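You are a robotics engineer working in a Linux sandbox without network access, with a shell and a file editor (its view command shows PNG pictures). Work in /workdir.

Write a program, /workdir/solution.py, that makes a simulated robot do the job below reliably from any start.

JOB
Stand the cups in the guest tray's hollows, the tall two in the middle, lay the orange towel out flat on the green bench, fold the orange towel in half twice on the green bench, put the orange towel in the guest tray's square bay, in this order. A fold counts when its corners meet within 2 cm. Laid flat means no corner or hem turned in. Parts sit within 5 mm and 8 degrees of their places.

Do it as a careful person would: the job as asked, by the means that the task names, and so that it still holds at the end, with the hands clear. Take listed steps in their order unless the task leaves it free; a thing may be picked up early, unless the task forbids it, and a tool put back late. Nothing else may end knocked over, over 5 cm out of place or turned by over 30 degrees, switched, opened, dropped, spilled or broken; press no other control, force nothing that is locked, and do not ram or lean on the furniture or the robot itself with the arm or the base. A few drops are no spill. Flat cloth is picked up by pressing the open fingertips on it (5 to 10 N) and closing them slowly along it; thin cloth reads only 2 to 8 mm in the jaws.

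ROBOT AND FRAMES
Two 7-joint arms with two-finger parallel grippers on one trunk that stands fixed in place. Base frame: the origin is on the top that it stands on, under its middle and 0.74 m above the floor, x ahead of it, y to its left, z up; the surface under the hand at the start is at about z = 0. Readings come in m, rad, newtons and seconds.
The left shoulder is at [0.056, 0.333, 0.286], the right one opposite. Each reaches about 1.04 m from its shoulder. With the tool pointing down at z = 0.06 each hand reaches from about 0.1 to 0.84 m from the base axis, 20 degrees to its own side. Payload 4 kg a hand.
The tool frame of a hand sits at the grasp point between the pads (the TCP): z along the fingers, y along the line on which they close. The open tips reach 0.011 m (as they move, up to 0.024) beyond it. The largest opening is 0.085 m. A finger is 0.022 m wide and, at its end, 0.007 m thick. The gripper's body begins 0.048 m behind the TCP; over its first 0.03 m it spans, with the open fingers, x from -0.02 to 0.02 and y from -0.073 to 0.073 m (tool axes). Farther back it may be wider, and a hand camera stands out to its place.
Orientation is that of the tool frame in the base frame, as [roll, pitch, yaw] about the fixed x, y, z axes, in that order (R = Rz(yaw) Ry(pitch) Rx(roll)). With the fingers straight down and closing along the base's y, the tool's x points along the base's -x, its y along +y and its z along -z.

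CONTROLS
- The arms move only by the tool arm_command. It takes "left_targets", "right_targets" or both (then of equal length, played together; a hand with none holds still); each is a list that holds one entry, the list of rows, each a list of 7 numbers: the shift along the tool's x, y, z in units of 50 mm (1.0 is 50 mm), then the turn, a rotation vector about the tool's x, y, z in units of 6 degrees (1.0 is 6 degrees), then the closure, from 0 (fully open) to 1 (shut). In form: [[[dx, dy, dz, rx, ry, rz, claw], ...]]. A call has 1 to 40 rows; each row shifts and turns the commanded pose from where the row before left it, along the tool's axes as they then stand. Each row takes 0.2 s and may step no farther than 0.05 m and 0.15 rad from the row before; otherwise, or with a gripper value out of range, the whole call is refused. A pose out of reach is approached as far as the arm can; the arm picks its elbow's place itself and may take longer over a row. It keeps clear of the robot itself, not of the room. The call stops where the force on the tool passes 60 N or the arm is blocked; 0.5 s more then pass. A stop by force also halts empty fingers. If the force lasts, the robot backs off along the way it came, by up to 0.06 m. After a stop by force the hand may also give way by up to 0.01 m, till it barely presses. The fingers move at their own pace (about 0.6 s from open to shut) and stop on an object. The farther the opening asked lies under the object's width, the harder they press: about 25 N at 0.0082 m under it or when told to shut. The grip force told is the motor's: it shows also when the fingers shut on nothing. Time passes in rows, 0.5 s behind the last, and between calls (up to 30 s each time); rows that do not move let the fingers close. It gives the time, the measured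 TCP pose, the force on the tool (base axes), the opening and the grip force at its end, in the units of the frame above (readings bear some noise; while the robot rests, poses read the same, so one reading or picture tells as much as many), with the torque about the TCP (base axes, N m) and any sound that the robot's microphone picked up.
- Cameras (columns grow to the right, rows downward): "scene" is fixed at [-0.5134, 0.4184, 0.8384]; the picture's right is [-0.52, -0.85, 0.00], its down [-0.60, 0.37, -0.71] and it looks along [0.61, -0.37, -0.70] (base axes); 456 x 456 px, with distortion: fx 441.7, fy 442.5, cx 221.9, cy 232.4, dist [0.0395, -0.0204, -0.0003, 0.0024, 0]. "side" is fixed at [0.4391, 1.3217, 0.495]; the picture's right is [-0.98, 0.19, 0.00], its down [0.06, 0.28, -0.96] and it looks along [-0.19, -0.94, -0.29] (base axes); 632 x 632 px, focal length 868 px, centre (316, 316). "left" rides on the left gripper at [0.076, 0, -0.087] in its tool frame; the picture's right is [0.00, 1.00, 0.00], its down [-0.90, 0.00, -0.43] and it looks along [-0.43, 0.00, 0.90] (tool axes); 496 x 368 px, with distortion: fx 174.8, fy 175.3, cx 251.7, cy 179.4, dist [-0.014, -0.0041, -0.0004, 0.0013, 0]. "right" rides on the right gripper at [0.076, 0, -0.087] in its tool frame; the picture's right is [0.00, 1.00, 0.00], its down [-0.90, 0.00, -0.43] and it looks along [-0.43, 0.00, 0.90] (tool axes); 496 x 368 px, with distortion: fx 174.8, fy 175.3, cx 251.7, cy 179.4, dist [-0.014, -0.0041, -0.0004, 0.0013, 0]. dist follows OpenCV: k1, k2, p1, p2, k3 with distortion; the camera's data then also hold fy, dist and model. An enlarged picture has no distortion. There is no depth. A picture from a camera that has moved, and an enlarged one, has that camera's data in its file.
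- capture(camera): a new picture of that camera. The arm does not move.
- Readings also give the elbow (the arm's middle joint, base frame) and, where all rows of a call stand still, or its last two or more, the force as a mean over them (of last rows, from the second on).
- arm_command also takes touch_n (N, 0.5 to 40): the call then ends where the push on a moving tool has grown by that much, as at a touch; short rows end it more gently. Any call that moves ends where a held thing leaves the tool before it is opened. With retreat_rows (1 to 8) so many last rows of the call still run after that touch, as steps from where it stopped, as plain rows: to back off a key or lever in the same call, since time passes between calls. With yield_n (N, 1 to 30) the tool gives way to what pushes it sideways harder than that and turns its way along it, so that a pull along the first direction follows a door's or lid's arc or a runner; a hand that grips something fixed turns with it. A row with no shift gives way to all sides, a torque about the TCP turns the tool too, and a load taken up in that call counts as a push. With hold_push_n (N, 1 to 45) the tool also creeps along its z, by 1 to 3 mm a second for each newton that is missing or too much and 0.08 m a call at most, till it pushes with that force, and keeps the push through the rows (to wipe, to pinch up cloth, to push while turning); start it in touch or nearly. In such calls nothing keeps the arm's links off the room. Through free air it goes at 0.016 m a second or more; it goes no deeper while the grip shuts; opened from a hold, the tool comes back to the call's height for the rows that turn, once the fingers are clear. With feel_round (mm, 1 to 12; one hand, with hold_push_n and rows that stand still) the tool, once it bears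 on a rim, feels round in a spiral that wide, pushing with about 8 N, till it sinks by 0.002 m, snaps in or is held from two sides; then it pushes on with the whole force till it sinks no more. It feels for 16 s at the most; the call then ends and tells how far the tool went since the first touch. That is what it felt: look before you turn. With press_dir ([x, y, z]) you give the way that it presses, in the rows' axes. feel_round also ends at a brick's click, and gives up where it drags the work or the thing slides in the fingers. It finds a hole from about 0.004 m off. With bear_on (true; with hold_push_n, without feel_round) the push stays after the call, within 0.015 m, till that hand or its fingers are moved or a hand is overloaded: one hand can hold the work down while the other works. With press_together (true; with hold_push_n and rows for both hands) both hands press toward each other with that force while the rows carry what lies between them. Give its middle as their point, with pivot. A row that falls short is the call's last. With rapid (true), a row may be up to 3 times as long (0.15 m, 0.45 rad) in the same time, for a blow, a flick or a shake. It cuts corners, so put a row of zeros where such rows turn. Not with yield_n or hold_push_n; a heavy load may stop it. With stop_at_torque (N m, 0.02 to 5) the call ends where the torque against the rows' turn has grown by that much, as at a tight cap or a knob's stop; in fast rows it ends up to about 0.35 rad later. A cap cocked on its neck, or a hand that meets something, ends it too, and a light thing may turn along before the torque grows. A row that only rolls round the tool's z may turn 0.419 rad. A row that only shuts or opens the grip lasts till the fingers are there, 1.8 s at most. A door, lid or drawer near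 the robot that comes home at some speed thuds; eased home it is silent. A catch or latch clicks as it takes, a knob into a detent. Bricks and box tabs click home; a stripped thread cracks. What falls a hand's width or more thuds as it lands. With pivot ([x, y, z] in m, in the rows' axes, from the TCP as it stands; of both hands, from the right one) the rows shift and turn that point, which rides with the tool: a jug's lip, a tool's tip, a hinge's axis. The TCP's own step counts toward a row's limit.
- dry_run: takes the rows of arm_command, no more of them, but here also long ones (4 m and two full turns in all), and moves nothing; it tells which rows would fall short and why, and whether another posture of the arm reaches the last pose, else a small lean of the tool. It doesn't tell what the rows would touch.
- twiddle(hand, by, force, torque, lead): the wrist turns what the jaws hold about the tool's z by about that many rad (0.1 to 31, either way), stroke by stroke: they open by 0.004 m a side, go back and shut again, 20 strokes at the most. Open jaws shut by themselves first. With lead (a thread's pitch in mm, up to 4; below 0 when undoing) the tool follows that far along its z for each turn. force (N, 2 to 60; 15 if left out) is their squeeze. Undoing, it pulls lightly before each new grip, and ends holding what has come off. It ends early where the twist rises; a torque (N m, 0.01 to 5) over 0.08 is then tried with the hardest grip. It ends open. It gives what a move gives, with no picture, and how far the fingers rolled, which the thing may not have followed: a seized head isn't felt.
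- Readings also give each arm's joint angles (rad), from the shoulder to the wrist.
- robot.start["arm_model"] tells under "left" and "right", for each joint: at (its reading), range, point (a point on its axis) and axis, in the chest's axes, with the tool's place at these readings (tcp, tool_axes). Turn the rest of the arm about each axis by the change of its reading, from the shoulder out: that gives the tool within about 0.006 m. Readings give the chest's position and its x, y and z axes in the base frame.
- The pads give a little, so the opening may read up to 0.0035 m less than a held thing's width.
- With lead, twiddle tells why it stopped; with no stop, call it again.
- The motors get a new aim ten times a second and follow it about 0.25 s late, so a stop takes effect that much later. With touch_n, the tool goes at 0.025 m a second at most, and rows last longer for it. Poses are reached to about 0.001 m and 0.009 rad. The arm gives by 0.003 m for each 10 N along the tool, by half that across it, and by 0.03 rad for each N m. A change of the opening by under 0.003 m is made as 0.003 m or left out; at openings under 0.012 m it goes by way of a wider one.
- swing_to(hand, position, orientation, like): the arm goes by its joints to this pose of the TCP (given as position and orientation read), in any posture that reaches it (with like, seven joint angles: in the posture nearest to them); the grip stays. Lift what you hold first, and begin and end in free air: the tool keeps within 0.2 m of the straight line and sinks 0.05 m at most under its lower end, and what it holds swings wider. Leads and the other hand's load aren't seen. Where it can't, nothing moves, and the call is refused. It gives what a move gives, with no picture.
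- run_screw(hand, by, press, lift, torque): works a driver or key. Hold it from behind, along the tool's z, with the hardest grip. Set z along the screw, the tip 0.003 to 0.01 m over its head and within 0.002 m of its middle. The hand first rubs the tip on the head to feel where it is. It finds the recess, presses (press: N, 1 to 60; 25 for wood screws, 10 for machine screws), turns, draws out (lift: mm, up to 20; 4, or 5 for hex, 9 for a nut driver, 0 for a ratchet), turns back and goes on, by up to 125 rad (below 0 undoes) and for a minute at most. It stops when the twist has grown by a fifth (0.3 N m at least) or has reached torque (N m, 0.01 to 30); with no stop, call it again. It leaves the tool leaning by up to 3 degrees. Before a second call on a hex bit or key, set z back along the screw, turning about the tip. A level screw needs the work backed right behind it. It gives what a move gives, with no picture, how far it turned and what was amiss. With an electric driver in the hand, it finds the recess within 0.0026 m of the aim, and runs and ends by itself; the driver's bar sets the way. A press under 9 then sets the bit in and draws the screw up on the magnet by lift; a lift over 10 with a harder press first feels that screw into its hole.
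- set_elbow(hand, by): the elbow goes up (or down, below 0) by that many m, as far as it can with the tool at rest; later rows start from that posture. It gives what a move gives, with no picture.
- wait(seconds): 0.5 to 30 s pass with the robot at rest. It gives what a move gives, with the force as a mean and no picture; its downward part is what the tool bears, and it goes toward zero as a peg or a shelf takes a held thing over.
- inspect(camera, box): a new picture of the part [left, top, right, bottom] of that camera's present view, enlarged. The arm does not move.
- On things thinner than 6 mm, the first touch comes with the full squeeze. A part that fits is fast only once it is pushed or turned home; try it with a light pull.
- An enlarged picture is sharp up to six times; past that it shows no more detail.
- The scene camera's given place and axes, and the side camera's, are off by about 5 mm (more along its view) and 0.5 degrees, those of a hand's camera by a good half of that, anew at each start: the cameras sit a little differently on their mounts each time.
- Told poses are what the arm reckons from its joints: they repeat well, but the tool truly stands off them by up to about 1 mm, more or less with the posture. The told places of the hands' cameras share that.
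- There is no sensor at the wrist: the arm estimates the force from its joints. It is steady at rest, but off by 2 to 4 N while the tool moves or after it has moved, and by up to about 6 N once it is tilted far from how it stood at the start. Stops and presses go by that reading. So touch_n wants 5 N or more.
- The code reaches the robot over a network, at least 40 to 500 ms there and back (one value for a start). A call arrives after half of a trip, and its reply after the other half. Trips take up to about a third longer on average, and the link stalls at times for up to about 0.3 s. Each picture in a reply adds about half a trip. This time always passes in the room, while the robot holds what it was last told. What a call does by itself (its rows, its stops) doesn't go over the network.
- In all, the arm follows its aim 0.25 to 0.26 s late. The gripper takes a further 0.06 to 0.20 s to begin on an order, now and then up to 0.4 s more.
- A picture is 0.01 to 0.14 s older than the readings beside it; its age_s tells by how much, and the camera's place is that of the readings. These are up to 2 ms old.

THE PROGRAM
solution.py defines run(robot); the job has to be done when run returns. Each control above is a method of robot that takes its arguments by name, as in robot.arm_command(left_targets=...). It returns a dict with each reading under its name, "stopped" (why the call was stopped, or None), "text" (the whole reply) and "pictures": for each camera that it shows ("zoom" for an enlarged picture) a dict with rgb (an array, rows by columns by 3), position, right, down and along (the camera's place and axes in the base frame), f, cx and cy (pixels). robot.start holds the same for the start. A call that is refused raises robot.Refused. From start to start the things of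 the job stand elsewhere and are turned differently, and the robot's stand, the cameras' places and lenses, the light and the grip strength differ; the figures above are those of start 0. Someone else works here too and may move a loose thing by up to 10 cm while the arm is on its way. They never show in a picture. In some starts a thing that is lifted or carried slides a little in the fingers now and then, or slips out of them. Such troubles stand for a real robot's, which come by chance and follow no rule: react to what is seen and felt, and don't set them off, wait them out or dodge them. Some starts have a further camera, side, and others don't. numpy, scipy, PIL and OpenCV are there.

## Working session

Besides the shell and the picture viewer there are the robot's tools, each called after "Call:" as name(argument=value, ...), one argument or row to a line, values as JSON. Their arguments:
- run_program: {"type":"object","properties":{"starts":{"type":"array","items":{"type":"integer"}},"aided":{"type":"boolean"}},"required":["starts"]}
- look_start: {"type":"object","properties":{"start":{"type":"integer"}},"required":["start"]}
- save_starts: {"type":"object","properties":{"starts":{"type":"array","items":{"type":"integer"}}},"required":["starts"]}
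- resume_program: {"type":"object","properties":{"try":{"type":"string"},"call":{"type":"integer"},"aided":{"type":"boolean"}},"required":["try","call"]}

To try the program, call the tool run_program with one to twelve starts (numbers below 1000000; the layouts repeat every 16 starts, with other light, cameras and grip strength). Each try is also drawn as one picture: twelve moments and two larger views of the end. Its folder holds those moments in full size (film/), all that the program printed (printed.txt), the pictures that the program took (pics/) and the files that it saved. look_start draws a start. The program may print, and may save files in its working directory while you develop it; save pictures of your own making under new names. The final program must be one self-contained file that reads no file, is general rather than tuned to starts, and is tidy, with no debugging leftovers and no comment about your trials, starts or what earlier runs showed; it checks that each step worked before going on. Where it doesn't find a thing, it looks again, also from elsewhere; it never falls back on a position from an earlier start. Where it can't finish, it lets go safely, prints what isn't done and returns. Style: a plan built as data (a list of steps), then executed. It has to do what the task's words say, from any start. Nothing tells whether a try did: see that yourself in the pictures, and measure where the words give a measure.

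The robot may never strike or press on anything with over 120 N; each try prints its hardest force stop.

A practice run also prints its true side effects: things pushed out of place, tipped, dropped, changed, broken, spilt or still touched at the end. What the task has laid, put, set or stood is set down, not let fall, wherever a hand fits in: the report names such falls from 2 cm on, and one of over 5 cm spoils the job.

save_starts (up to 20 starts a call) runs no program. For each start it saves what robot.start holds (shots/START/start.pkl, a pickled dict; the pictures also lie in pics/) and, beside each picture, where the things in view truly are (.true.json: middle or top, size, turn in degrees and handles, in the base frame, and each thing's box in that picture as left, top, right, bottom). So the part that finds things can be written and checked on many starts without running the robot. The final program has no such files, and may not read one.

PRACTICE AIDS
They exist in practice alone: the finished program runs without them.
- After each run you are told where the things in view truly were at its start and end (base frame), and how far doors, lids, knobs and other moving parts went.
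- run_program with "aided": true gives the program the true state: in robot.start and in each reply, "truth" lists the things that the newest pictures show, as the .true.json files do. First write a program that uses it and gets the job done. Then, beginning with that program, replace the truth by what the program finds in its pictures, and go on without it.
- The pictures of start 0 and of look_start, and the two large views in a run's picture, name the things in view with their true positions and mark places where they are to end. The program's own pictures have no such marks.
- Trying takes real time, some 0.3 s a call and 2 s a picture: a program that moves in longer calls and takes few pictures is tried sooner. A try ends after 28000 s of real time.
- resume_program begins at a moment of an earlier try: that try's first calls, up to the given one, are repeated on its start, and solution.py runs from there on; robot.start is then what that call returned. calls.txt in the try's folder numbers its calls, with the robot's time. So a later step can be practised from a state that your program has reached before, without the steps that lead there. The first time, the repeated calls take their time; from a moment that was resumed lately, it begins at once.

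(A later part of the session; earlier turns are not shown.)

Call:
run_program(
  starts=[16,17,18,19,20,21,22,23,24,25,26,27],
  aided=true,
)

```text
start 16: the program ran to its end; ended at 348 s after 139 calls; force stops 0; side effects: none; picture: runs/025_start16/film.png
truly, at the start (base frame, m): low tasting cup middle [0.213, 0.237, 0.014], turned -147.0 degrees; tall aroma cup middle [0.025, 0.18, 0.025], turned -79.0 degrees; tall aroma cup middle [0.1, 0.132, 0.025], turned 3.0 degrees; low tasting cup middle [0.183, 0.085, 0.014], turned -44.0 degrees; orange towel middle [0.408, -0.195, 0.019], its own corners [[0.423, -0.109, 0.002], [0.378, -0.175, 0.001], [0.329, -0.248, 0.001], [0.531, -0.185, 0.01]], 24% lying open; green bench top [0.345, -0.195, 0.0], turned -90.0 degrees; guest tray's square bay top [0.452, 0.23, 0.006], turned -90.0 degrees; guest tray middle [0.42, 0.23, 0.009], turned -90.0 degrees; red tape gun middle [0.254, 0.552, 0.029], turned 5.0 degrees
truly, at the end (base frame, m): low tasting cup middle [0.326, 0.318, 0.024], turned -147.0 degrees; tall aroma cup middle [0.325, 0.203, 0.035], turned -50.0 degrees; tall aroma cup middle [0.326, 0.256, 0.035], turned 3.0 degrees; low tasting cup middle [0.326, 0.142, 0.024], turned -45.0 degrees; orange towel middle [0.425, -0.162, 0.005], its own corners [[0.499, -0.209, 0.01], [0.496, -0.219, 0.001], [0.501, -0.218, 0.002], [0.498, -0.219, 0.006]], 25% lying open; green bench top [0.345, -0.195, 0.0], turned -90.0 degrees; guest tray's square bay top [0.452, 0.23, 0.006], turned -90.0 degrees; folded teal t-shirt middle [0.33, -0.61, 0.031], turned -89.0 degrees; folded teal t-shirt middle [0.34, -0.606, 0.01], turned -91.0 degrees; teal t-shirt middle [0.629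, -0.624, 0.032], its own corners (two of the hem, then the upper outer ends) [[0.611, -0.685, 0.007], [0.605, -0.625, 0.006], [0.609, -0.542, 0.006], [0.662, -0.693, 0.006]], the middle of its top edge [0.649, -0.57, 0.011], 22% lying open; bamboo basket middle [0.62, -0.63, 0.03], turned -90.0 degrees
not done: put it in the tray's bay

start 17: the program ran to its end; ended at 478 s after 168 calls; force stops 0; side effects: none; picture: runs/025_start17/film.png
truly, at the start (base frame, m): low tasting cup middle [0.133, 0.248, 0.014], turned -149.0 degrees; tall aroma cup middle [0.181, -0.034, 0.025], turned 55.0 degrees; tall aroma cup middle [0.242, 0.065, 0.025], turned -85.0 degrees; low tasting cup middle [0.092, 0.129, 0.014], turned 173.0 degrees; orange towel middle [0.336, -0.192, 0.019], its own corners [[0.345, -0.106, 0.002], [0.309, -0.172, 0.001], [0.254, -0.239, 0.002], [0.456, -0.179, 0.016]], 23% lying open; green bench top [0.345, -0.195, 0.0], turned -90.0 degrees; guest tray's square bay top [0.452, 0.23, 0.006], turned -90.0 degrees; guest tray middle [0.42, 0.23, 0.009], turned -90.0 degrees
truly, at the end (base frame, m): low tasting cup middle [0.325, 0.318, 0.024], turned -148.0 degrees; tall aroma cup middle [0.326, 0.203, 0.035], turned 55.0 degrees; tall aroma cup middle [0.326, 0.257, 0.035], turned -85.0 degrees; low tasting cup middle [0.326, 0.141, 0.024], turned 172.0 degrees; orange towel middle [0.457, 0.226, 0.013], its own corners [[0.518, 0.15, 0.009], [0.511, 0.2, 0.031], [0.509, 0.147, 0.016], [0.527, 0.169, 0.007]], 26% lying open; green bench top [0.345, -0.195, 0.0], turned -90.0 degrees; guest tray's square bay top [0.452, 0.23, 0.006], turned -90.0 degrees; folded teal t-shirt middle [0.33, -0.61, 0.031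], turned -89.0 degrees; folded teal t-shirt middle [0.34, -0.606, 0.01], turned -91.0 degrees; guest tray middle [0.42, 0.23, 0.009], turned -90.0 degrees; teal t-shirt middle [0.629, -0.624, 0.032], its own corners (two of the hem, then the upper outer ends) [[0.611, -0.685, 0.007], [0.606, -0.625, 0.006], [0.609, -0.542, 0.006], [0.662, -0.693, 0.006]], the middle of its top edge [0.649, -0.57, 0.011], 22% lying open; bamboo basket middle [0.62, -0.63, 0.03], turned -90.0 degrees
truly, parts that move: brown carton right top flap turns from 90 (shut) to 0 (open) degrees: -0 at the start, -0 to -0 on the way, -0 at the end; brown carton back top flap turns from 90 (shut) to 0 (open) degrees: 0 at the start, 0 to 0 on the way, 0 at the end; brown carton right wall turns from 90 (shut) to 0 (open) degrees: 2 at the start, 2 to 2 on the way, 2 at the end; brown carton back wall turns from 90 (shut) to 0 (open) degrees: 178 at the start, 178 to 178 on the way, 178 at the end; brown carton right bottom flap turns from 90 (shut) to 0 (open) degrees: -0 at the start, -0 to -0 on the way, -0 at the end
done

start 18: the program ran to its end; ended at 329 s after 125 calls; force stops 0; side effects: none; picture: runs/025_start18/film.png
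truly, at the start (base frame, m): low tasting cup middle [0.198, 0.125, 0.014], turned -149.0 degrees; tall aroma cup middle [0.091, 0.174, 0.025], turned 32.0 degrees; tall aroma cup middle [0.287, 0.072, 0.025], turned 93.0 degrees; low tasting cup middle [0.203, 0.282, 0.014], turned 76.0 degrees; orange towel middle [0.385, -0.156, 0.018], its own corners [[0.338, -0.055, 0.001], [0.353, -0.145, 0.001], [0.358, -0.294, 0.002], [0.469, -0.095, 0.021]], 23% lying open; green bench top [0.345, -0.195, 0.0], turned -90.0 degrees; guest tray's square bay top [0.452, 0.23, 0.006], turned -90.0 degrees; guest tray middle [0.42, 0.23, 0.009], turned -90.0 degrees; red tape gun middle [0.253, 0.552, 0.029], turned 5.0 degrees
truly, at the end (base frame, m): low tasting cup middle [0.326, 0.141, 0.024], turned -150.0 degrees; tall aroma cup middle [0.326, 0.203, 0.035], turned 31.0 degrees; tall aroma cup middle [0.327, 0.257, 0.035], turned 93.0 degrees; low tasting cup middle [0.326, 0.317, 0.024], turned 76.0 degrees; orange towel middle [0.451, 0.214, 0.011], its own corners [[0.519, 0.178, 0.023], [0.511, 0.137, 0.007], [0.516, 0.135, 0.011], [0.509, 0.15, 0.013]], 29% lying open; green bench top [0.345, -0.195, 0.0], turned -90.0 degrees; guest tray's square bay top [0.452, 0.23, 0.006], turned -90.0 degrees; folded teal t-shirt middle [0.33, -0.61, 0.031], turned -89.0 degrees; folded teal t-shirt middle [0.34, -0.606, 0.01], turned -91.0 degrees; guest tray middle [0.42, 0.23, 0.009], turned -90.0 degrees; teal t-shirt middle [0.629, -0.624, 0.032], its own corners (two of the hem, then the upper outer ends) [[0.611, -0.685, 0.007], [0.606, -0.625, 0.006], [0.609, -0.542, 0.006], [0.662, -0.693, 0.006]], the middle of its top edge [0.649, -0.57, 0.011], 22% lying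 open; bamboo basket middle [0.62, -0.63, 0.03], turned -90.0 degrees
done

start 19: the program ran to its end; ended at 357 s after 128 calls; force stops 0; side effects: none; picture: runs/025_start19/film.png
truly, at the start (base frame, m): low tasting cup middle [0.157, 0.306, 0.014], turned 104.0 degrees; tall aroma cup middle [0.23, 0.166, 0.025], turned 24.0 degrees; tall aroma cup middle [0.235, 0.059, 0.025], turned -28.0 degrees; low tasting cup middle [0.072, 0.091, 0.014], turned -93.0 degrees; orange towel middle [0.428, -0.257, 0.017], its own corners [[0.43, -0.169, 0.003], [0.402, -0.239, 0.001], [0.343, -0.33, 0.004], [0.536, -0.221, 0.013]], 25% lying open; green bench top [0.345, -0.195, 0.0], turned -90.0 degrees; guest tray's square bay top [0.452, 0.23, 0.006], turned -90.0 degrees; guest tray middle [0.42, 0.23, 0.009], turned -90.0 degrees
truly, at the end (base frame, m): low tasting cup middle [0.326, 0.319, 0.024], turned 104.0 degrees; tall aroma cup middle [0.327, 0.257, 0.035], turned 24.0 degrees; tall aroma cup middle [0.326, 0.202, 0.035], turned -28.0 degrees; low tasting cup middle [0.327, 0.142, 0.024], turned -93.0 degrees; orange towel middle [0.426, -0.154, 0.009], its own corners [[0.491, -0.078, 0.001], [0.482, -0.227, 0.002], [0.487, -0.228, 0.003], [0.482, -0.232, 0.01]], 29% lying open; green bench top [0.345, -0.195, 0.0], turned -90.0 degrees; guest tray's square bay top [0.452, 0.23, 0.006], turned -90.0 degrees; folded teal t-shirt middle [0.33, -0.61, 0.031], turned -89.0 degrees; folded teal t-shirt middle [0.34, -0.606, 0.01], turned -91.0 degrees; teal t-shirt middle [0.629, -0.624, 0.032], its own corners (two of the hem, then the upper outer ends) [[0.611, -0.685, 0.007], [0.606, -0.625, 0.006], [0.609, -0.542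, 0.006], [0.662, -0.693, 0.006]], the middle of its top edge [0.649, -0.57, 0.011], 22% lying open; bamboo basket middle [0.62, -0.63, 0.03], turned -90.0 degrees
truly, parts that move: brown carton right wall turns from 90 (shut) to 0 (open) degrees: 2 at the start, 2 to 2 on the way, 2 at the end; brown carton right top flap turns from 90 (shut) to 0 (open) degrees: -0 at the start, -0 to -0 on the way, -0 at the end
not done: fold it in half again; put it in the tray's bay

start 20: the program ran to its end; ended at 419 s after 162 calls; force stops 0; side effects: none; picture: runs/025_start20/film.png
truly, at the start (base frame, m): low tasting cup middle [0.155, 0.342, 0.014], turned 88.0 degrees; tall aroma cup middle [0.181, 0.006, 0.025], turned 109.0 degrees; tall aroma cup middle [0.198, 0.269, 0.025], turned -162.0 degrees; low tasting cup middle [0.084, 0.056, 0.014], turned 172.0 degrees; orange towel middle [0.407, -0.25, 0.018], its own corners [[0.402, -0.143, 0.001], [0.374, -0.229, 0.001], [0.336, -0.345, 0.019], [0.503, -0.209, 0.019]], 24% lying open; green bench top [0.345, -0.195, 0.0], turned -90.0 degrees; guest tray's square bay top [0.452, 0.23, 0.006], turned -90.0 degrees; guest tray middle [0.42, 0.23, 0.009], turned -90.0 degrees; red tape gun middle [0.253, 0.552, 0.029], turned 5.0 degrees
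truly, at the end (base frame, m): low tasting cup middle [0.326, 0.318, 0.024], turned 98.0 degrees; tall aroma cup middle [0.326, 0.203, 0.035], turned 109.0 degrees; tall aroma cup middle [0.327, 0.257, 0.035], turned -162.0 degrees; low tasting cup middle [0.326, 0.142, 0.024], turned 172.0 degrees; orange towel middle [0.417, -0.179, 0.006], its own corners [[0.481, -0.229, 0.023], [0.481, -0.241, 0.001], [0.489, -0.243, 0.002], [0.463, -0.229, 0.005]], 25% lying open; green bench top [0.345, -0.195, 0.0], turned -90.0 degrees; guest tray's square bay top [0.452, 0.23, 0.006], turned -90.0 degrees; folded teal t-shirt middle [0.33, -0.61, 0.031], turned -89.0 degrees; folded teal t-shirt middle [0.34, -0.606, 0.01], turned -91.0 degrees; teal t-shirt middle [0.629, -0.624, 0.032], its own corners (two of the hem, then the upper outer ends) [[0.611, -0.685, 0.007], [0.606, -0.625, 0.006], [0.609, -0.542, 0.006], [0.662, -0.693, 0.006]], the middle of its top edge [0.649, -0.57, 0.011], 22% lying open; bamboo basket middle [0.62, -0.63, 0.03], turned -90.0 degrees
truly, parts that move: brown carton right bottom flap turns from 90 (shut) to 0 (open) degrees: -0 at the start, -0 to -0 on the way, -0 at the end; brown carton right wall turns from 90 (shut) to 0 (open) degrees: 2 at the start, 2 to 2 on the way, 2 at the end; brown carton right top flap turns from 90 (shut) to 0 (open) degrees: -0 at the start, -0 to -0 on the way, -0 at the end; brown carton back bottom flap turns from 90 (shut) to 0 (open) degrees: 0 at the start, 0 to 0 on the way, 0 at the end; brown carton back top flap turns from 90 (shut) to 0 (open) degrees: 0 at the start, 0 to 0 on the way, 0 at the end
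not done: put it in the tray's bay

start 21: the program ran to its end; ended at 612 s after 217 calls; force stops 0; side effects: none; picture: runs/025_start21/film.png
truly, at the start (base frame, m): low tasting cup middle [0.167, 0.231, 0.014], turned -67.0 degrees; tall aroma cup middle [0.241, 0.295, 0.025], turned -156.0 degrees; tall aroma cup middle [0.087, 0.063, 0.025], turned 104.0 degrees; low tasting cup middle [0.18, 0.015, 0.014], turned -177.0 degrees; orange towel middle [0.436, -0.2, 0.017], its own corners [[0.408, -0.12, 0.002], [0.405, -0.193, 0.001], [0.377, -0.263, 0.002], [0.547, -0.146, 0.017]], 24% lying open; green bench top [0.345, -0.195, 0.0], turned -90.0 degrees; guest tray's square bay top [0.452, 0.23, 0.006], turned -90.0 degrees; guest tray middle [0.42, 0.23, 0.009], turned -90.0 degrees; red tape gun middle [0.254, 0.552, 0.029], turned 5.0 degrees
truly, at the end (base frame, m): low tasting cup middle [0.326, 0.318, 0.024], turned 27.0 degrees; tall aroma cup middle [0.326, 0.257, 0.035], turned -156.0 degrees; tall aroma cup middle [0.326, 0.202, 0.035], turned 104.0 degrees; low tasting cup middle [0.326, 0.141, 0.024], turned -176.0 degrees; orange towel middle [0.464, -0.06, 0.002], its own corners [[0.348, 0.095, 0.002], [0.614, 0.054, 0.019], [0.576, -0.211, 0.008], [0.328, -0.16, 0.001]], 98% lying open; green bench top [0.345, -0.195, 0.0], turned -90.0 degrees; guest tray's square bay top [0.452, 0.23, 0.006], turned -90.0 degrees; folded teal t-shirt middle [0.33, -0.61, 0.031], turned -89.0 degrees; folded teal t-shirt middle [0.34, -0.606, 0.01], turned -91.0 degrees; teal t-shirt middle [0.629, -0.624, 0.032], its own corners (two of the hem, then the upper outer ends) [[0.611, -0.685, 0.007], [0.605, -0.625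, 0.006], [0.609, -0.542, 0.006], [0.662, -0.693, 0.006]], the middle of its top edge [0.649, -0.57, 0.011], 22% lying open; bamboo basket middle [0.62, -0.63, 0.03], turned -90.0 degrees
truly, parts that move: brown carton right top flap turns from 90 (shut) to 0 (open) degrees: -0 at the start, -0 to -0 on the way, -0 at the end; brown carton right wall turns from 90 (shut) to 0 (open) degrees: 2 at the start, 2 to 2 on the way, 2 at the end; brown carton back top flap turns from 90 (shut) to 0 (open) degrees: 0 at the start, 0 to 0 on the way, 0 at the end; brown carton back wall turns from 90 (shut) to 0 (open) degrees: 178 at the start, 178 to 178 on the way, 178 at the end; brown carton right bottom flap turns from 90 (shut) to 0 (open) degrees: -0 at the start, -0 to -0 on the way, -0 at the end
stand the cups in the tray: the cup is no longer at its place
not done: lay the towel flat; fold the towel in half; fold it in half again; put it in the tray's bay

start 22: the program ran to its end; ended at 360 s after 134 calls; force stops 0; side effects: none; picture: runs/025_start22/film.png
truly, at the start (base frame, m): low tasting cup middle [0.107, -0.014, 0.014], turned 161.0 degrees; tall aroma cup middle [0.186, 0.227, 0.025], turned 178.0 degrees; tall aroma cup middle [0.198, 0.129, 0.025], turned 159.0 degrees; low tasting cup middle [0.073, 0.232, 0.014], turned -43.0 degrees; orange towel middle [0.369, -0.172, 0.018], its own corners [[0.337, -0.09, 0.007], [0.342, -0.167, 0.001], [0.315, -0.268, 0.002], [0.453, -0.103, 0.011]], 24% lying open; green bench top [0.295, -0.195, 0.0], turned -90.0 degrees; guest tray's square bay top [0.402, 0.23, 0.006], turned -90.0 degrees; guest tray middle [0.37, 0.23, 0.009], turned -90.0 degrees
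truly, at the end (base frame, m): low tasting cup middle [0.277, 0.318, 0.024], turned 161.0 degrees; tall aroma cup middle [0.275, 0.257, 0.035], turned 178.0 degrees; tall aroma cup middle [0.276, 0.203, 0.035], turned 119.0 degrees; low tasting cup middle [0.276, 0.142, 0.024], turned -10.0 degrees; orange towel middle [0.402, 0.217, 0.011], its own corners [[0.475, 0.171, 0.026], [0.459, 0.148, 0.007], [0.463, 0.146, 0.008], [0.467, 0.149, 0.013]], 27% lying open; green bench top [0.295, -0.195, 0.0], turned -90.0 degrees; guest tray's square bay top [0.402, 0.23, 0.006], turned -90.0 degrees; folded teal t-shirt middle [0.28, -0.61, 0.031], turned -89.0 degrees; folded teal t-shirt middle [0.29, -0.606, 0.01], turned -91.0 degrees; teal t-shirt middle [0.579, -0.624, 0.032], its own corners (two of the hem, then the upper outer ends) [[0.561, -0.685, 0.007], [0.555, -0.625, 0.006], [0.559, -0.542, 0.006], [0.612, -0.693, 0.006]], the middle of its top edge [0.599, -0.57, 0.011], 22% lying open; bamboo basket middle [0.57, -0.63, 0.03], turned -90.0 degrees; guest tray middle [0.37, 0.23, 0.009], turned -90.0 degrees
done

start 23: the program ran to its end; ended at 388 s after 148 calls; force stops 0; side effects: none; picture: runs/025_start23/film.png
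truly, at the start (base frame, m): low tasting cup middle [0.118, 0.148, 0.014], turned 64.0 degrees; tall aroma cup middle [0.139, 0.065, 0.025], turned -74.0 degrees; tall aroma cup middle [0.193, 0.358, 0.025], turned 88.0 degrees; low tasting cup middle [0.233, 0.195, 0.014], turned 130.0 degrees; orange towel middle [0.408, -0.29, 0.015], its own corners [[0.433, -0.204, 0.003], [0.386, -0.268, 0.001], [0.307, -0.343, 0.002], [0.514, -0.266, 0.001]], 25% lying open; green bench top [0.345, -0.195, 0.0], turned -90.0 degrees; guest tray's square bay top [0.452, 0.23, 0.006], turned -90.0 degrees; guest tray middle [0.42, 0.23, 0.009], turned -90.0 degrees; red tape gun middle [0.253, 0.552, 0.029], turned 5.0 degrees
truly, at the end (base frame, m): low tasting cup middle [0.326, 0.143, 0.024], turned 64.0 degrees; tall aroma cup middle [0.325, 0.204, 0.035], turned -74.0 degrees; tall aroma cup middle [0.325, 0.256, 0.035], turned 88.0 degrees; low tasting cup middle [0.326, 0.319, 0.024], turned 129.0 degrees; orange towel middle [0.28, -0.198, 0.002], its own corners [[0.141, -0.065, 0.001], [0.162, -0.322, 0.001], [0.421, -0.33, 0.003], [0.413, -0.06, 0.001]], 98% lying open; green bench top [0.345, -0.195, 0.0], turned -90.0 degrees; guest tray's square bay top [0.452, 0.23, 0.006], turned -90.0 degrees; folded teal t-shirt middle [0.33, -0.61, 0.031], turned -89.0 degrees; folded teal t-shirt middle [0.34, -0.606, 0.01], turned -91.0 degrees; teal t-shirt middle [0.629, -0.624, 0.032], its own corners (two of the hem, then the upper outer ends) [[0.611, -0.685, 0.007], [0.606, -0.625, 0.006], [0.609, -0.542, 0.006], [0.662, -0.693, 0.006]], the middle of its top edge [0.649, -0.57, 0.011], 22% lying open; bamboo basket middle [0.62, -0.63, 0.03], turned -90.0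 degrees
truly, parts that move: brown carton right wall turns from 90 (shut) to 0 (open) degrees: 2 at the start, 2 to 2 on the way, 2 at the end; brown carton right bottom flap turns from 90 (shut) to 0 (open) degrees: -0 at the start, -0 to -0 on the way, -0 at the end; brown carton right top flap turns from 90 (shut) to 0 (open) degrees: -0 at the start, -0 to -0 on the way, -0 at the end
lay the towel flat: an arm did not get to its pose
lay the towel flat: an arm did not get to its pose
lay the towel flat: an arm did not get to its pose
lay the towel flat: an arm did not get to its pose
lay the towel flat: an arm did not get to its pose
lay the towel flat: an arm did not get to its pose
lay the towel flat: an arm did not get to its pose
lay the towel flat: an arm did not get to its pose
lay the towel flat: an arm did not get to its pose
lay the towel flat: an arm did not get to its pose
not done: lay the towel flat; fold the towel in half; fold it in half again; put it in the tray's bay

start 24: the program ran to its end; ended at 420 s after 146 calls; force stops 0; side effects: none; picture: runs/025_start24/film.png
truly, at the start (base frame, m): low tasting cup middle [0.143, 0.088, 0.014], turned -16.0 degrees; tall aroma cup middle [0.12, 0.219, 0.025], turned -80.0 degrees; tall aroma cup middle [0.179, -0.005, 0.025], turned 155.0 degrees; low tasting cup middle [0.16, 0.307, 0.014], turned 129.0 degrees; orange towel middle [0.356, -0.185, 0.018], its own corners [[0.305, -0.062, 0.001], [0.328, -0.159, 0.001], [0.296, -0.224, 0.001], [0.478, -0.172, 0.006]], 25% lying open; green bench top [0.345, -0.195, 0.0], turned -90.0 degrees; guest tray's square bay top [0.452, 0.23, 0.006], turned -90.0 degrees; guest tray middle [0.42, 0.23, 0.009], turned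 -90.0 degrees; red tape gun middle [0.253, 0.552, 0.029], turned 5.0 degrees
truly, at the end (base frame, m): low tasting cup middle [0.327, 0.143, 0.024], turned -17.0 degrees; tall aroma cup middle [0.326, 0.259, 0.035], turned -79.0 degrees; tall aroma cup middle [0.326, 0.202, 0.035], turned 155.0 degrees; low tasting cup middle [0.325, 0.319, 0.024], turned 130.0 degrees; orange towel middle [0.456, 0.224, 0.011], its own corners [[0.516, 0.16, 0.016], [0.522, 0.16, 0.007], [0.521, 0.154, 0.008], [0.521, 0.163, 0.012]], 26% lying open; green bench top [0.345, -0.195, 0.0], turned -90.0 degrees; guest tray's square bay top [0.452, 0.23, 0.006], turned -90.0 degrees; folded teal t-shirt middle [0.33, -0.61, 0.031], turned -89.0 degrees; folded teal t-shirt middle [0.34, -0.606, 0.01], turned -91.0 degrees; guest tray middle [0.42, 0.23, 0.009], turned -90.0 degrees; teal t-shirt middle [0.629, -0.624, 0.032], its own corners (two of the hem, then the upper outer ends) [[0.611, -0.685, 0.007], [0.606, -0.625, 0.006], [0.609, -0.542, 0.006], [0.662, -0.693, 0.006]], the middle of its top edge [0.649, -0.57, 0.011], 22% lying open; bamboo basket middle [0.62, -0.63, 0.03], turned -90.0 degrees
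truly, parts that move: brown carton right wall turns from 90 (shut) to 0 (open) degrees: 2 at the start, 2 to 2 on the way, 2 at the end; brown carton right bottom flap turns from 90 (shut) to 0 (open) degrees: -0 at the start, -0 to -0 on the way, -0 at the end; brown carton right top flap turns from 90 (shut) to 0 (open) degrees: -0 at the start, -0 to -0 on the way, -0 at the end
lay the towel flat: an arm did not get to its pose
done

start 25: the program ran to its end; ended at 493 s after 173 calls; force stops 0; side effects: none; picture: runs/025_start25/film.png
truly, at the start (base frame, m): low tasting cup middle [0.191, 0.261, 0.014], turned -74.0 degrees; tall aroma cup middle [-0.001, 0.462, 0.025], turned 96.0 degrees; tall aroma cup middle [0.106, 0.231, 0.025], turned -10.0 degrees; low tasting cup middle [0.167, 0.39, 0.014], turned 50.0 degrees; orange towel middle [0.414, -0.021, 0.017], its own corners [[0.418, 0.065, 0.002], [0.388, -0.004, 0.001], [0.333, -0.101, 0.004], [0.522, 0.005, 0.018]], 23% lying open; green bench top [0.295, -0.045, 0.0], turned -90.0 degrees; guest tray's square bay top [0.402, 0.38, 0.006], turned -90.0 degrees; guest tray middle [0.37, 0.38, 0.009], turned -90.0 degrees; red tape gun middle [0.203, 0.702, 0.029], turned 5.0 degrees; leaflet middle [0.553, 0.925, 0.133], turned -90.0 degrees
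truly, at the end (base frame, m): low tasting cup middle [0.277, 0.291, 0.024], turned -74.0 degrees; tall aroma cup middle [0.275, 0.407, 0.035], turned 37.0 degrees; tall aroma cup middle [0.277, 0.352, 0.035], turned 111.0 degrees; low tasting cup middle [0.276, 0.468, 0.024], turned 49.0 degrees; orange towel middle [0.408, 0.371, 0.011], its own corners [[0.481, 0.321, 0.01], [0.475, 0.313, 0.007], [0.46, 0.303, 0.022], [0.484, 0.317, 0.007]], 27% lying open; green bench top [0.295, -0.045, 0.0], turned -90.0 degrees; guest tray's square bay top [0.402, 0.38, 0.006], turned -90.0 degrees; folded teal t-shirt middle [0.28, -0.46, 0.031], turned -89.0 degrees; folded teal t-shirt middle [0.29, -0.456, 0.01], turned -91.0 degrees; teal t-shirt middle [0.579, -0.474, 0.032], its own corners (two of the hem, then the upper outer ends) [[0.561, -0.535, 0.007], [0.555, -0.475, 0.006], [0.559, -0.392, 0.006], [0.612, -0.543, 0.006]], the middle of its top edge [0.599, -0.42, 0.011], 22% lying open; bamboo basket middle [0.57, -0.48, 0.03], turned -90.0 degrees; guest tray middle [0.37, 0.38, 0.009], turned -90.0 degrees
stand the cups in the tray: an arm did not get to its pose
done

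start 26: the program ran to its end; ended at 575 s after 211 calls; force stops 0; side effects: none; picture: runs/025_start26/film.png
truly, at the start (base frame, m): low tasting cup middle [0.239, 0.305, 0.014], turned 94.0 degrees; tall aroma cup middle [0.233, 0.245, 0.025], turned -179.0 degrees; tall aroma cup middle [0.215, 0.121, 0.025], turned -152.0 degrees; low tasting cup middle [0.048, 0.151, 0.014], turned 37.0 degrees; orange towel middle [0.375, -0.149, 0.015], its own corners [[0.401, -0.065, 0.002], [0.353, -0.127, 0.001], [0.272, -0.215, 0.001], [0.481, -0.138, 0.002]], 24% lying open; green bench top [0.345, -0.195, 0.0], turned -90.0 degrees; guest tray's square bay top [0.452, 0.23, 0.006], turned -90.0 degrees; guest tray middle [0.42, 0.23, 0.009], turned -90.0 degrees; red tape gun middle [0.253, 0.552, 0.029], turned 5.0 degrees
truly, at the end (base frame, m): low tasting cup middle [0.322, 0.32, 0.024], turned 98.0 degrees; tall aroma cup middle [0.326, 0.259, 0.035], turned 174.0 degrees; tall aroma cup middle [0.331, 0.205, 0.035], turned -148.0 degrees; low tasting cup middle [0.336, 0.143, 0.024], turned 41.0 degrees; orange towel middle [0.431, -0.086, 0.002], its own corners [[0.57, 0.046, 0.001], [0.32, 0.03, 0.001], [0.298, -0.22, 0.001], [0.566, -0.223, 0.002]], 98% lying open; green bench top [0.345, -0.195, 0.0], turned -90.0 degrees; guest tray's square bay top [0.454, 0.241, 0.006], turned -86.0 degrees; folded teal t-shirt middle [0.33, -0.61, 0.031], turned -89.0 degrees; folded teal t-shirt middle [0.34, -0.606, 0.01], turned -91.0 degrees; teal t-shirt middle [0.629, -0.624, 0.032], its own corners (two of the hem, then the upper outer ends) [[0.611, -0.685, 0.007], [0.606, -0.625, 0.006], [0.609, -0.542, 0.006], [0.662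, -0.693, 0.006]], the middle of its top edge [0.649, -0.57, 0.011], 22% lying open; bamboo basket middle [0.62, -0.63, 0.03], turned -90.0 degrees
not done: lay the towel flat; fold the towel in half; fold it in half again; put it in the tray's bay

start 27: the program ran to its end; ended at 361 s after 126 calls; force stops 0; side effects: none; picture: runs/025_start27/film.png
truly, at the start (base frame, m): low tasting cup middle [0.223, 0.268, 0.014], turned 44.0 degrees; tall aroma cup middle [0.183, 0.14, 0.025], turned 34.0 degrees; tall aroma cup middle [0.124, 0.246, 0.025], turned -144.0 degrees; low tasting cup middle [0.176, 0.352, 0.014], turned 161.0 degrees; orange towel middle [0.395, -0.206, 0.016], its own corners [[0.389, -0.121, 0.002], [0.363, -0.194, 0.001], [0.32, -0.302, 0.004], [0.495, -0.159, 0.002]], 25% lying open; green bench top [0.345, -0.145, 0.0], turned -90.0 degrees; guest tray's square bay top [0.452, 0.28, 0.006], turned -90.0 degrees; guest tray middle [0.42, 0.28, 0.009], turned -90.0 degrees; red tape gun middle [0.254, 0.602, 0.029], turned 5.0 degrees
truly, at the end (base frame, m): low tasting cup middle [0.327, 0.192, 0.024], turned 45.0 degrees; tall aroma cup middle [0.326, 0.252, 0.035], turned 35.0 degrees; tall aroma cup middle [0.326, 0.307, 0.035], turned -144.0 degrees; low tasting cup middle [0.326, 0.367, 0.024], turned 161.0 degrees; orange towel middle [0.451, 0.27, 0.011], its own corners [[0.525, 0.218, 0.03], [0.518, 0.204, 0.007], [0.488, 0.185, 0.011], [0.5, 0.225, 0.009]], 28% lying open; green bench top [0.345, -0.145, 0.0], turned -90.0 degrees; guest tray's square bay top [0.452, 0.28, 0.006], turned -90.0 degrees; folded teal t-shirt middle [0.33, -0.56, 0.031], turned -89.0 degrees; folded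 teal t-shirt middle [0.34, -0.556, 0.01], turned -91.0 degrees; teal t-shirt middle [0.629, -0.574, 0.032], its own corners (two of the hem, then the upper outer ends) [[0.611, -0.635, 0.007], [0.605, -0.575, 0.006], [0.609, -0.492, 0.006], [0.662, -0.643, 0.006]], the middle of its top edge [0.649, -0.52, 0.011], 22% lying open; bamboo basket middle [0.62, -0.58, 0.03], turned -90.0 degrees; guest tray middle [0.42, 0.28, 0.009], turned -90.0 degrees
not done: put it in the tray's bay
```

```bash
cd /workdir && cat > dev/sum10.py <<'EOF'
import sys,re,ast,numpy as np,glob
run=sys.argv[1]
for d in sorted(glob.glob(f'/workdir/runs/{run}_start*'),key=lambda d:int(d.split('start')[1])):
    out=[d.split('start')[1]+':']; L=open(d+'/log.txt').read().split('\n'); last=''
    for l in L:
        if l.startswith('  t'): last=l
        if l.startswith('HELD'): out.append('H'+'/'.join(str(round(1e3*x,1)) for x in ast.literal_eval(l[5:])))
        if l.startswith('AREA'):
            m=re.match(r'AREA (\S+) (\[.*?\]) (\[.*?\]) (\S+)',l); out.append(f"A{m[1][3:]}(L{min(ast.literal_eval(m[2]))*1e3:.0f},c{max(ast.literal_eval(m[3]))*1e3:.0f},{m[4]})")
        if l.startswith(('FREE','HANGOUT','TRAY')): out.append(l.split()[0].lower())
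        if l.startswith('MOVE'): out.append('cup')
        if l.startswith('EDGE'): out.append('E' if l.split()[1]=='True' else 'e')
        if l.startswith('DONE'): out.append('\n    ')
        if l.startswith('SIZE'): out.append(l[4:].replace(' ',''))
        m=re.match(r'GAPS (\S+) along (\[.*?\]) across (\[.*?\]) (\S+) (\S+) z (\[.*?\])',l)
        if m:
            C=np.array([ast.literal_eval(m[2]),ast.literal_eval(m[3]),ast.literal_eval(m[6])]).T; D=np.linalg.norm(C[:,None]-C,axis=-1)
            g=np.sort(D,axis=1)[:,1].max() if D.max()>200 else D.max(); out.append(f"{m[1]}={g:.0f}"+(f"(z{float(m[5])*1e3:.0f})" if m[1] in('1','2','bay') else ''))
        if l.startswith(('BAY','VAR')): out.append(l)
        if l.startswith('TROUBLE'): out.append('!!'+l[-28:]+'@'+last.split()[1])
        if 'Error' in l: out.append('!!!'+l[-90:])
    print(*out)
EOF
python3 dev/sum10.py 025
```

```text
16: tray cup cup cup cup 
     A179(L22,c44,0.24) e H2.5/2.0 A661(L237,c5,0.87) E H2.5/2.0 A741(L263,c6,0.97) 
     H2.0/2.5 1=8(z12) [137,275,138,278][2,1,2,6] 
     H2.8 laid=72 2=11(z17) [138,138,136,138][3,1,3,2] 
     H3.1 2=13(z22) [134,131,142,138][2,4,2,4] H3.1 2=14(z26) [133,130,142,136][2,3,3,2] H3.6 2=14(z26) [134,129,143,134][2,2,4,1]
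17: tray cup cup cup cup 
     A168(L45,c14,0.23) hangout H3.2 A357(L29,c59,0.47) e H4.4/3.2 A318(L8,c40,0.45) e H2.3/6.8 A584(L198,c16,0.76) E H2.0/2.3 A701(L235,c12,0.92) e H2.3/2.3 A654(L226,c14,0.87) e H2.3/2.9 A743(L258,c9,0.97) 
     H2.3/2.3 1=12(z14) [279,138,283,137][4,9,8,6] 
     H2.3 laid=59 2=51(z42) [132,134,154,140][2,19,2,4] 
     H10.4 pinched=50 laid=52 bay=55(z41) [140,144,134,147][9,3,11,1] BAY [5, -8] [5, -5] 3 
    
18: tray cup cup cup cup 
     A164(L20,c27,0.23) e H4.1/2.9 A618(L221,c14,0.8) E H1.7/1.9 A739(L265,c6,0.97) 
     H2.4/2.4 1=10(z14) [276,136,276,136][1,1,3,1] 
     H6.5 laid=64 2=21(z20) [140,138,136,139][4,1,4,3] 
     H10.1 pinched=22 laid=44 bay=45(z27) [150,140,154,142][2,1,9,2] BAY [-2, -19] [0, -16] 1 
    
19: tray cup cup cup cup 
     A184(L67,c23,0.25) e H3.1/2.3 A609(L222,c7,0.79) E H2.3/2.3 A714(L249,c24,0.92) free H0.0 A756(L267,c6,0.98) 
     H2.0/2.3 1=5(z13) [280,136,275,139][2,1,6,1] 
     H9.4 laid=187 2=155(z37) [147,127,137,183][2,2,3,1]
20: tray cup cup cup cup 
     A18(L62,c46,0.24) e H2.7/2.4 A292(L4,c72,0.41) e H2.7/2.0 A568(L175,c29,0.75) e H2.0/2.0 A737(L259,c4,0.96) E H2.0/2.0 A736(L262,c6,0.96) 
     H2.0/2.0 1=15(z16) [276,138,276,135][0,5,6,2] 
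     H7.2 laid=61 2=31(z28) [140,135,138,140][0,0,5,4] 
     H2.7 2=28(z30) [129,141,138,135][4,2,5,6] H3.2 2=29(z27) [131,142,132,132][5,3,1,4] H3.2 2=30(z27) [132,137,142,126][3,4,3,3]
21: tray cup cup cup cup !!up is no longer at its place@142.4 cup 
     A175(L48,c11,0.24) hangout H2.2 A259(L126,c18,0.35) e H2.2/2.2 A319(L72,c30,0.45) e H3.3/4.8 A327(L76,c22,0.47) e H8.1/3.0 A601(L198,c16,0.78) e H3.0/3.0 A706(L240,c19,0.92) free H0.0 A721(L233,c26,0.93) free H0.0 A717(L229,c26,0.93) E H2.2/3.0 A698(L240,c20,0.9) e H1.9/3.0 A72(L248,c22,0.93) free H1.9 A746(L259,c20,0.98) free H1.9 A707(L234,c17,0.93) E H3.0/3.0 A703(L228,c23,0.91) e H2.2/0.0 A724(L246,c20,0.94) free H0.0 A756(L257,c18,0.98)
22: tray cup cup cup cup 
     A169(L61,c12,0.24) e H7.3/2.4 A594(L217,c17,0.76) E H2.7/1.9 A735(L256,c8,0.96) E H1.9/2.4 A736(L261,c9,0.95) 
     H2.4/2.4 1=22(z23) [134,275,138,279][1,1,6,6] 
     H3.2 laid=71 2=18(z18) [139,139,139,140][1,5,4,3] 
     H9.2 pinched=20 laid=35 bay=34(z27) [135,137,152,144][2,2,11,3] BAY [-1, -12] [0, -13] 1 
    
23: tray cup cup cup cup 
     A184(L54,c20,0.25) e H3.2/2.4 A566(L202,c8,0.73) E H2.4/2.4 A741(L259,c11,0.97) free H0.8 A748(L259,c17,0.98) free H1.3 A751(L261,c13,0.98) E !! arm did not get to its pose@314.6 !! arm did not get to its pose@318.2 A75(L261,c14,0.98) free !! arm did not get to its pose@328.3 A75(L262,c14,0.98) free !! arm did not get to its pose@334.4 A75(L262,c14,0.98) E !! arm did not get to its pose@345.9 !! arm did not get to its pose@349.3 A752(L260,c14,0.98) free !! arm did not get to its pose@359.7 A752(L263,c14,0.98) free !! arm did not get to its pose@365.8 A751(L261,c14,0.98) E !! arm did not get to its pose@376.8 !! arm did not get to its pose@380.2 A751(L261,c14,0.98)
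24: tray cup cup cup cup 
     A186(L14,c8,0.25) e H2.4/2.0 A667(L243,c9,0.86) E H2.4/2.4 A731(L254,c14,0.95) free H1.2 A75(L265,c11,0.98) free H2.0 !! arm did not get to its pose@328.7 A757(L270,c4,0.98) 
     H2.4/2.0 1=13(z14) [275,137,286,136][9,5,9,2] 
     H10.4 laid=58 2=15(z24) [139,137,138,139][3,3,2,3] 
     H10.8 pinched=13 laid=12 bay=11(z25) [138,139,142,141][2,3,2,3] BAY [2, -5] [4, -8] -1 
    
25: tray cup cup cup cup !! arm did not get to its pose@167.3 cup 
     A162(L57,c44,0.23) e H3.6/0.0 A165(L69,c41,0.23) e H3.3/2.1 A246(L93,c100,0.34) e H2.4/2.7 A544(L174,c37,0.71) e H2.4/2.1 A731(L258,c11,0.95) free H2.1 A731(L252,c9,0.94) free H0.0 A751(L265,c7,0.98) 
     H2.4/2.4 1=22(z21) [138,277,137,289][6,4,14,7] 
     H3.3 laid=47 2=28(z19) [140,141,144,140][1,11,6,3] 
     H8.7 pinched=28 laid=32 bay=32(z27) [141,140,151,146][1,6,15,3] BAY [6, -8] [6, -9] 3 
    
26: tray cup cup cup cup 
     A174(L14,c68,0.24) e H4.3/2.3 A569(L202,c12,0.75) E H2.3/2.3 A735(L257,c19,0.95) free H1.7 A743(L254,c19,0.98) free H1.7 A743(L254,c18,0.98) E H2.3/2.3 A736(L253,c20,0.97) free H1.7 A754(L262,c18,0.98) free H0.0 A755(L260,c14,0.98) E H2.3/2.0 A727(L250,c19,0.95) free H0.0 A756(L261,c19,0.98) free H0.0 A731(L257,c23,0.94) E H2.3/2.0 A725(L249,c22,0.93) free H0.0 A752(L261,c18,0.98) free H0.0 A722(L249,c15,0.92) E H2.3/2.3 A751(L258,c19,0.98)
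27: tray cup cup cup cup 
     A18(L48,c27,0.25) e H5.0/2.5 A575(L211,c9,0.75) E H2.5/2.2 A736(L261,c8,0.95) 
     H2.2/2.2 1=32(z14) [136,271,141,299][4,1,24,4] 
     H2.9 laid=64 2=41(z23) [134,144,160,138][1,20,2,1] 
     H8.6 pinched=44 laid=52 bay=53(z30) [132,137,169,163][2,2,31,1] BAY [1, -14] [-1, -10] -2
```

```bash
cd /workdir && cat dev/seq.py dev/pack.py dev/sh.sh; ls runs/025_start17 runs/025_start17/film
```

```text
from PIL import Image,ImageDraw
import glob,sys
run=sys.argv[1]; ks=sys.argv[2].split(','); pats=sys.argv[3].split(','); n=int(sys.argv[4]); S=int(sys.argv[5]) if len(sys.argv)>5 else 250; half=int(sys.argv[6]) if len(sys.argv)>6 else 200
W=Image.new('RGB',(n*S,len(ks)*S))
for r,k in enumerate(ks):
    fs=[f for f in sorted(glob.glob(f'/workdir/runs/{run}_start{k}/v*.png')) if f[:-4].split('_')[-1] in pats]
    for i,f in enumerate(fs[:n]):
        im=Image.open(f).convert('RGB'); w,h=im.size; q=min(half,w//2); im=im.crop((w//2-q,h//2-q,w//2+q,h//2+q)).resize((S,S),Image.LANCZOS); ImageDraw.Draw(im).text((2,2),k+' '+f.split('/')[-1][:-4],fill=(0,0,255)); W.paste(im,(S*i,S*r))
W.save('/workdir/tmp/m.png')
import sys,glob
from PIL import Image,ImageDraw
run,tags=sys.argv[1],sys.argv[2].split(','); S=int(sys.argv[3]) if len(sys.argv)>3 else 240; q=int(sys.argv[4]) if len(sys.argv)>4 else 125
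D=sorted(glob.glob(f'/workdir/runs/{run}_start*'),key=lambda d:int(d.split('start')[1])); n=min(6,len(D))
W=Image.new('RGB',(n*S,S*len(tags)*((len(D)+5)//6)))
for i,d in enumerate(D):
    for j,t in enumerate(tags):
        fs=sorted(glob.glob(f'{d}/v*_{t}.png'))
        if not fs: continue
        im=Image.open(fs[-1]).convert('RGB'); w,h=im.size; im=im.crop((w//2-q,h//2-q,w//2+q,h//2+q)).resize((S,S),Image.LANCZOS); ImageDraw.Draw(im).text((2,2),d.split('start')[1]+' '+t,fill=(0,0,255)); W.paste(im,(S*(i%6),S*(j+len(tags)*(i//6))))
W.save('/workdir/tmp/m.png')
#!/bin/bash
# show last run's log and montage
cd /workdir; d=$(ls -d runs/* | tail -${1:-1}); for x in $d; do echo "== $x"; grep -vE "^(  t|TOWEL|G )" $x/log.txt | cut -c1-220; done
python3 - $d <<'P'
import sys,glob
from PIL import Image
rows=[sorted(glob.glob(d+'/p*.png'))+sorted(glob.glob(d+'/v*.png')) for d in sys.argv[1:]]
n=min(7,max(len(r) for r in rows)); rows=[r[i:i+n] for r in rows for i in range(0,len(r),n)]; w,h=280,210
W=Image.new('RGB',(n*w,len(rows)*h))
for j,r in enumerate(rows):
    for i,f in enumerate(r):
        im=Image.open(f).convert('RGB')
        if '/v' in f:
            a,b=im.size; q=min(a//2,160) if 'fold1' in f else 130; im=im.crop((a//2-q,b//2-q*3//4,a//2+q,b//2+q*3//4))
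        W.paste(im.resize((w,h),Image.LANCZOS),(i*w,j*h))
W.save('/workdir/tmp/m.png')
P
runs/025_start17:
calls.txt
film
film.png
k01_row.pkl
k02_survey.pkl
k03_hover.pkl
k04_row.pkl
k05_survey.pkl
k06_hover.pkl
k07_row.pkl
k08_survey.pkl
k09_hover.pkl
k10_row.pkl
k11_survey.pkl
k12_hover.pkl
k13_row.pkl
k14_row.pkl
log.txt
pics
printed.txt
solution.py
v15_s.pkl
v15_s.png
v16_s.pkl
v16_s.png
v17_plan.pkl
v17_plan.png
v18_s.pkl
v18_s.png
v19_plan.pkl
v19_plan.png
v20_s.pkl
v20_s.png
v21_plan.pkl
v21_plan.png
v22_s.pkl
v22_s.png
v23_plan.pkl
v23_plan.png
v24_s.pkl
v24_s.png
v25_plan.pkl
v25_plan.png
v26_s.pkl
v26_s.png
v27_fold1.pkl
v27_fold1.png
v28_fold2.pkl
v28_fold2.png
v29_bay.pkl
v29_bay.png

runs/025_start17/film:
00_0s.png
01_18s.png
02_62s.png
03_86s.png
04_105s.png
05_141s.png
06_174s.png
07_229s.png
08_273s.png
09_324s.png
10_406s.png
11_478s.png
```

```bash
cd /workdir && cat > dev/tail.py <<'EOF'
"""tail.py RUN ks: last flat view, fold1, fold2, bay for each start"""
import sys,glob
from PIL import Image,ImageDraw
run=sys.argv[1]; S=int(sys.argv[3]) if len(sys.argv)>3 else 330
ks=sys.argv[2].split(',')
W=Image.new('RGB',(S*len(ks),S*4))
for i,k in enumerate(ks):
    for j,(t,q) in enumerate((('s',165),('fold1',165),('fold2',110),('bay',130))):
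        fs=sorted(glob.glob(f'/workdir/runs/{run}_start{k}/v*_{t}.png'))
        if not fs: continue
        im=Image.open(fs[-1 if t!='fold2' else 0]).convert('RGB'); w,h=im.size; im=im.crop((w//2-q,h//2-q,w//2+q,h//2+q)).resize((S,S),Image.LANCZOS); ImageDraw.Draw(im).text((2,2),k+' '+t,fill=(0,0,255)); W.paste(im,(S*i,S*j))
W.save('/workdir/tmp/m.png')
EOF
python3 dev/tail.py 025 16,17,18,19,20 340
```

```text
(no output)
```

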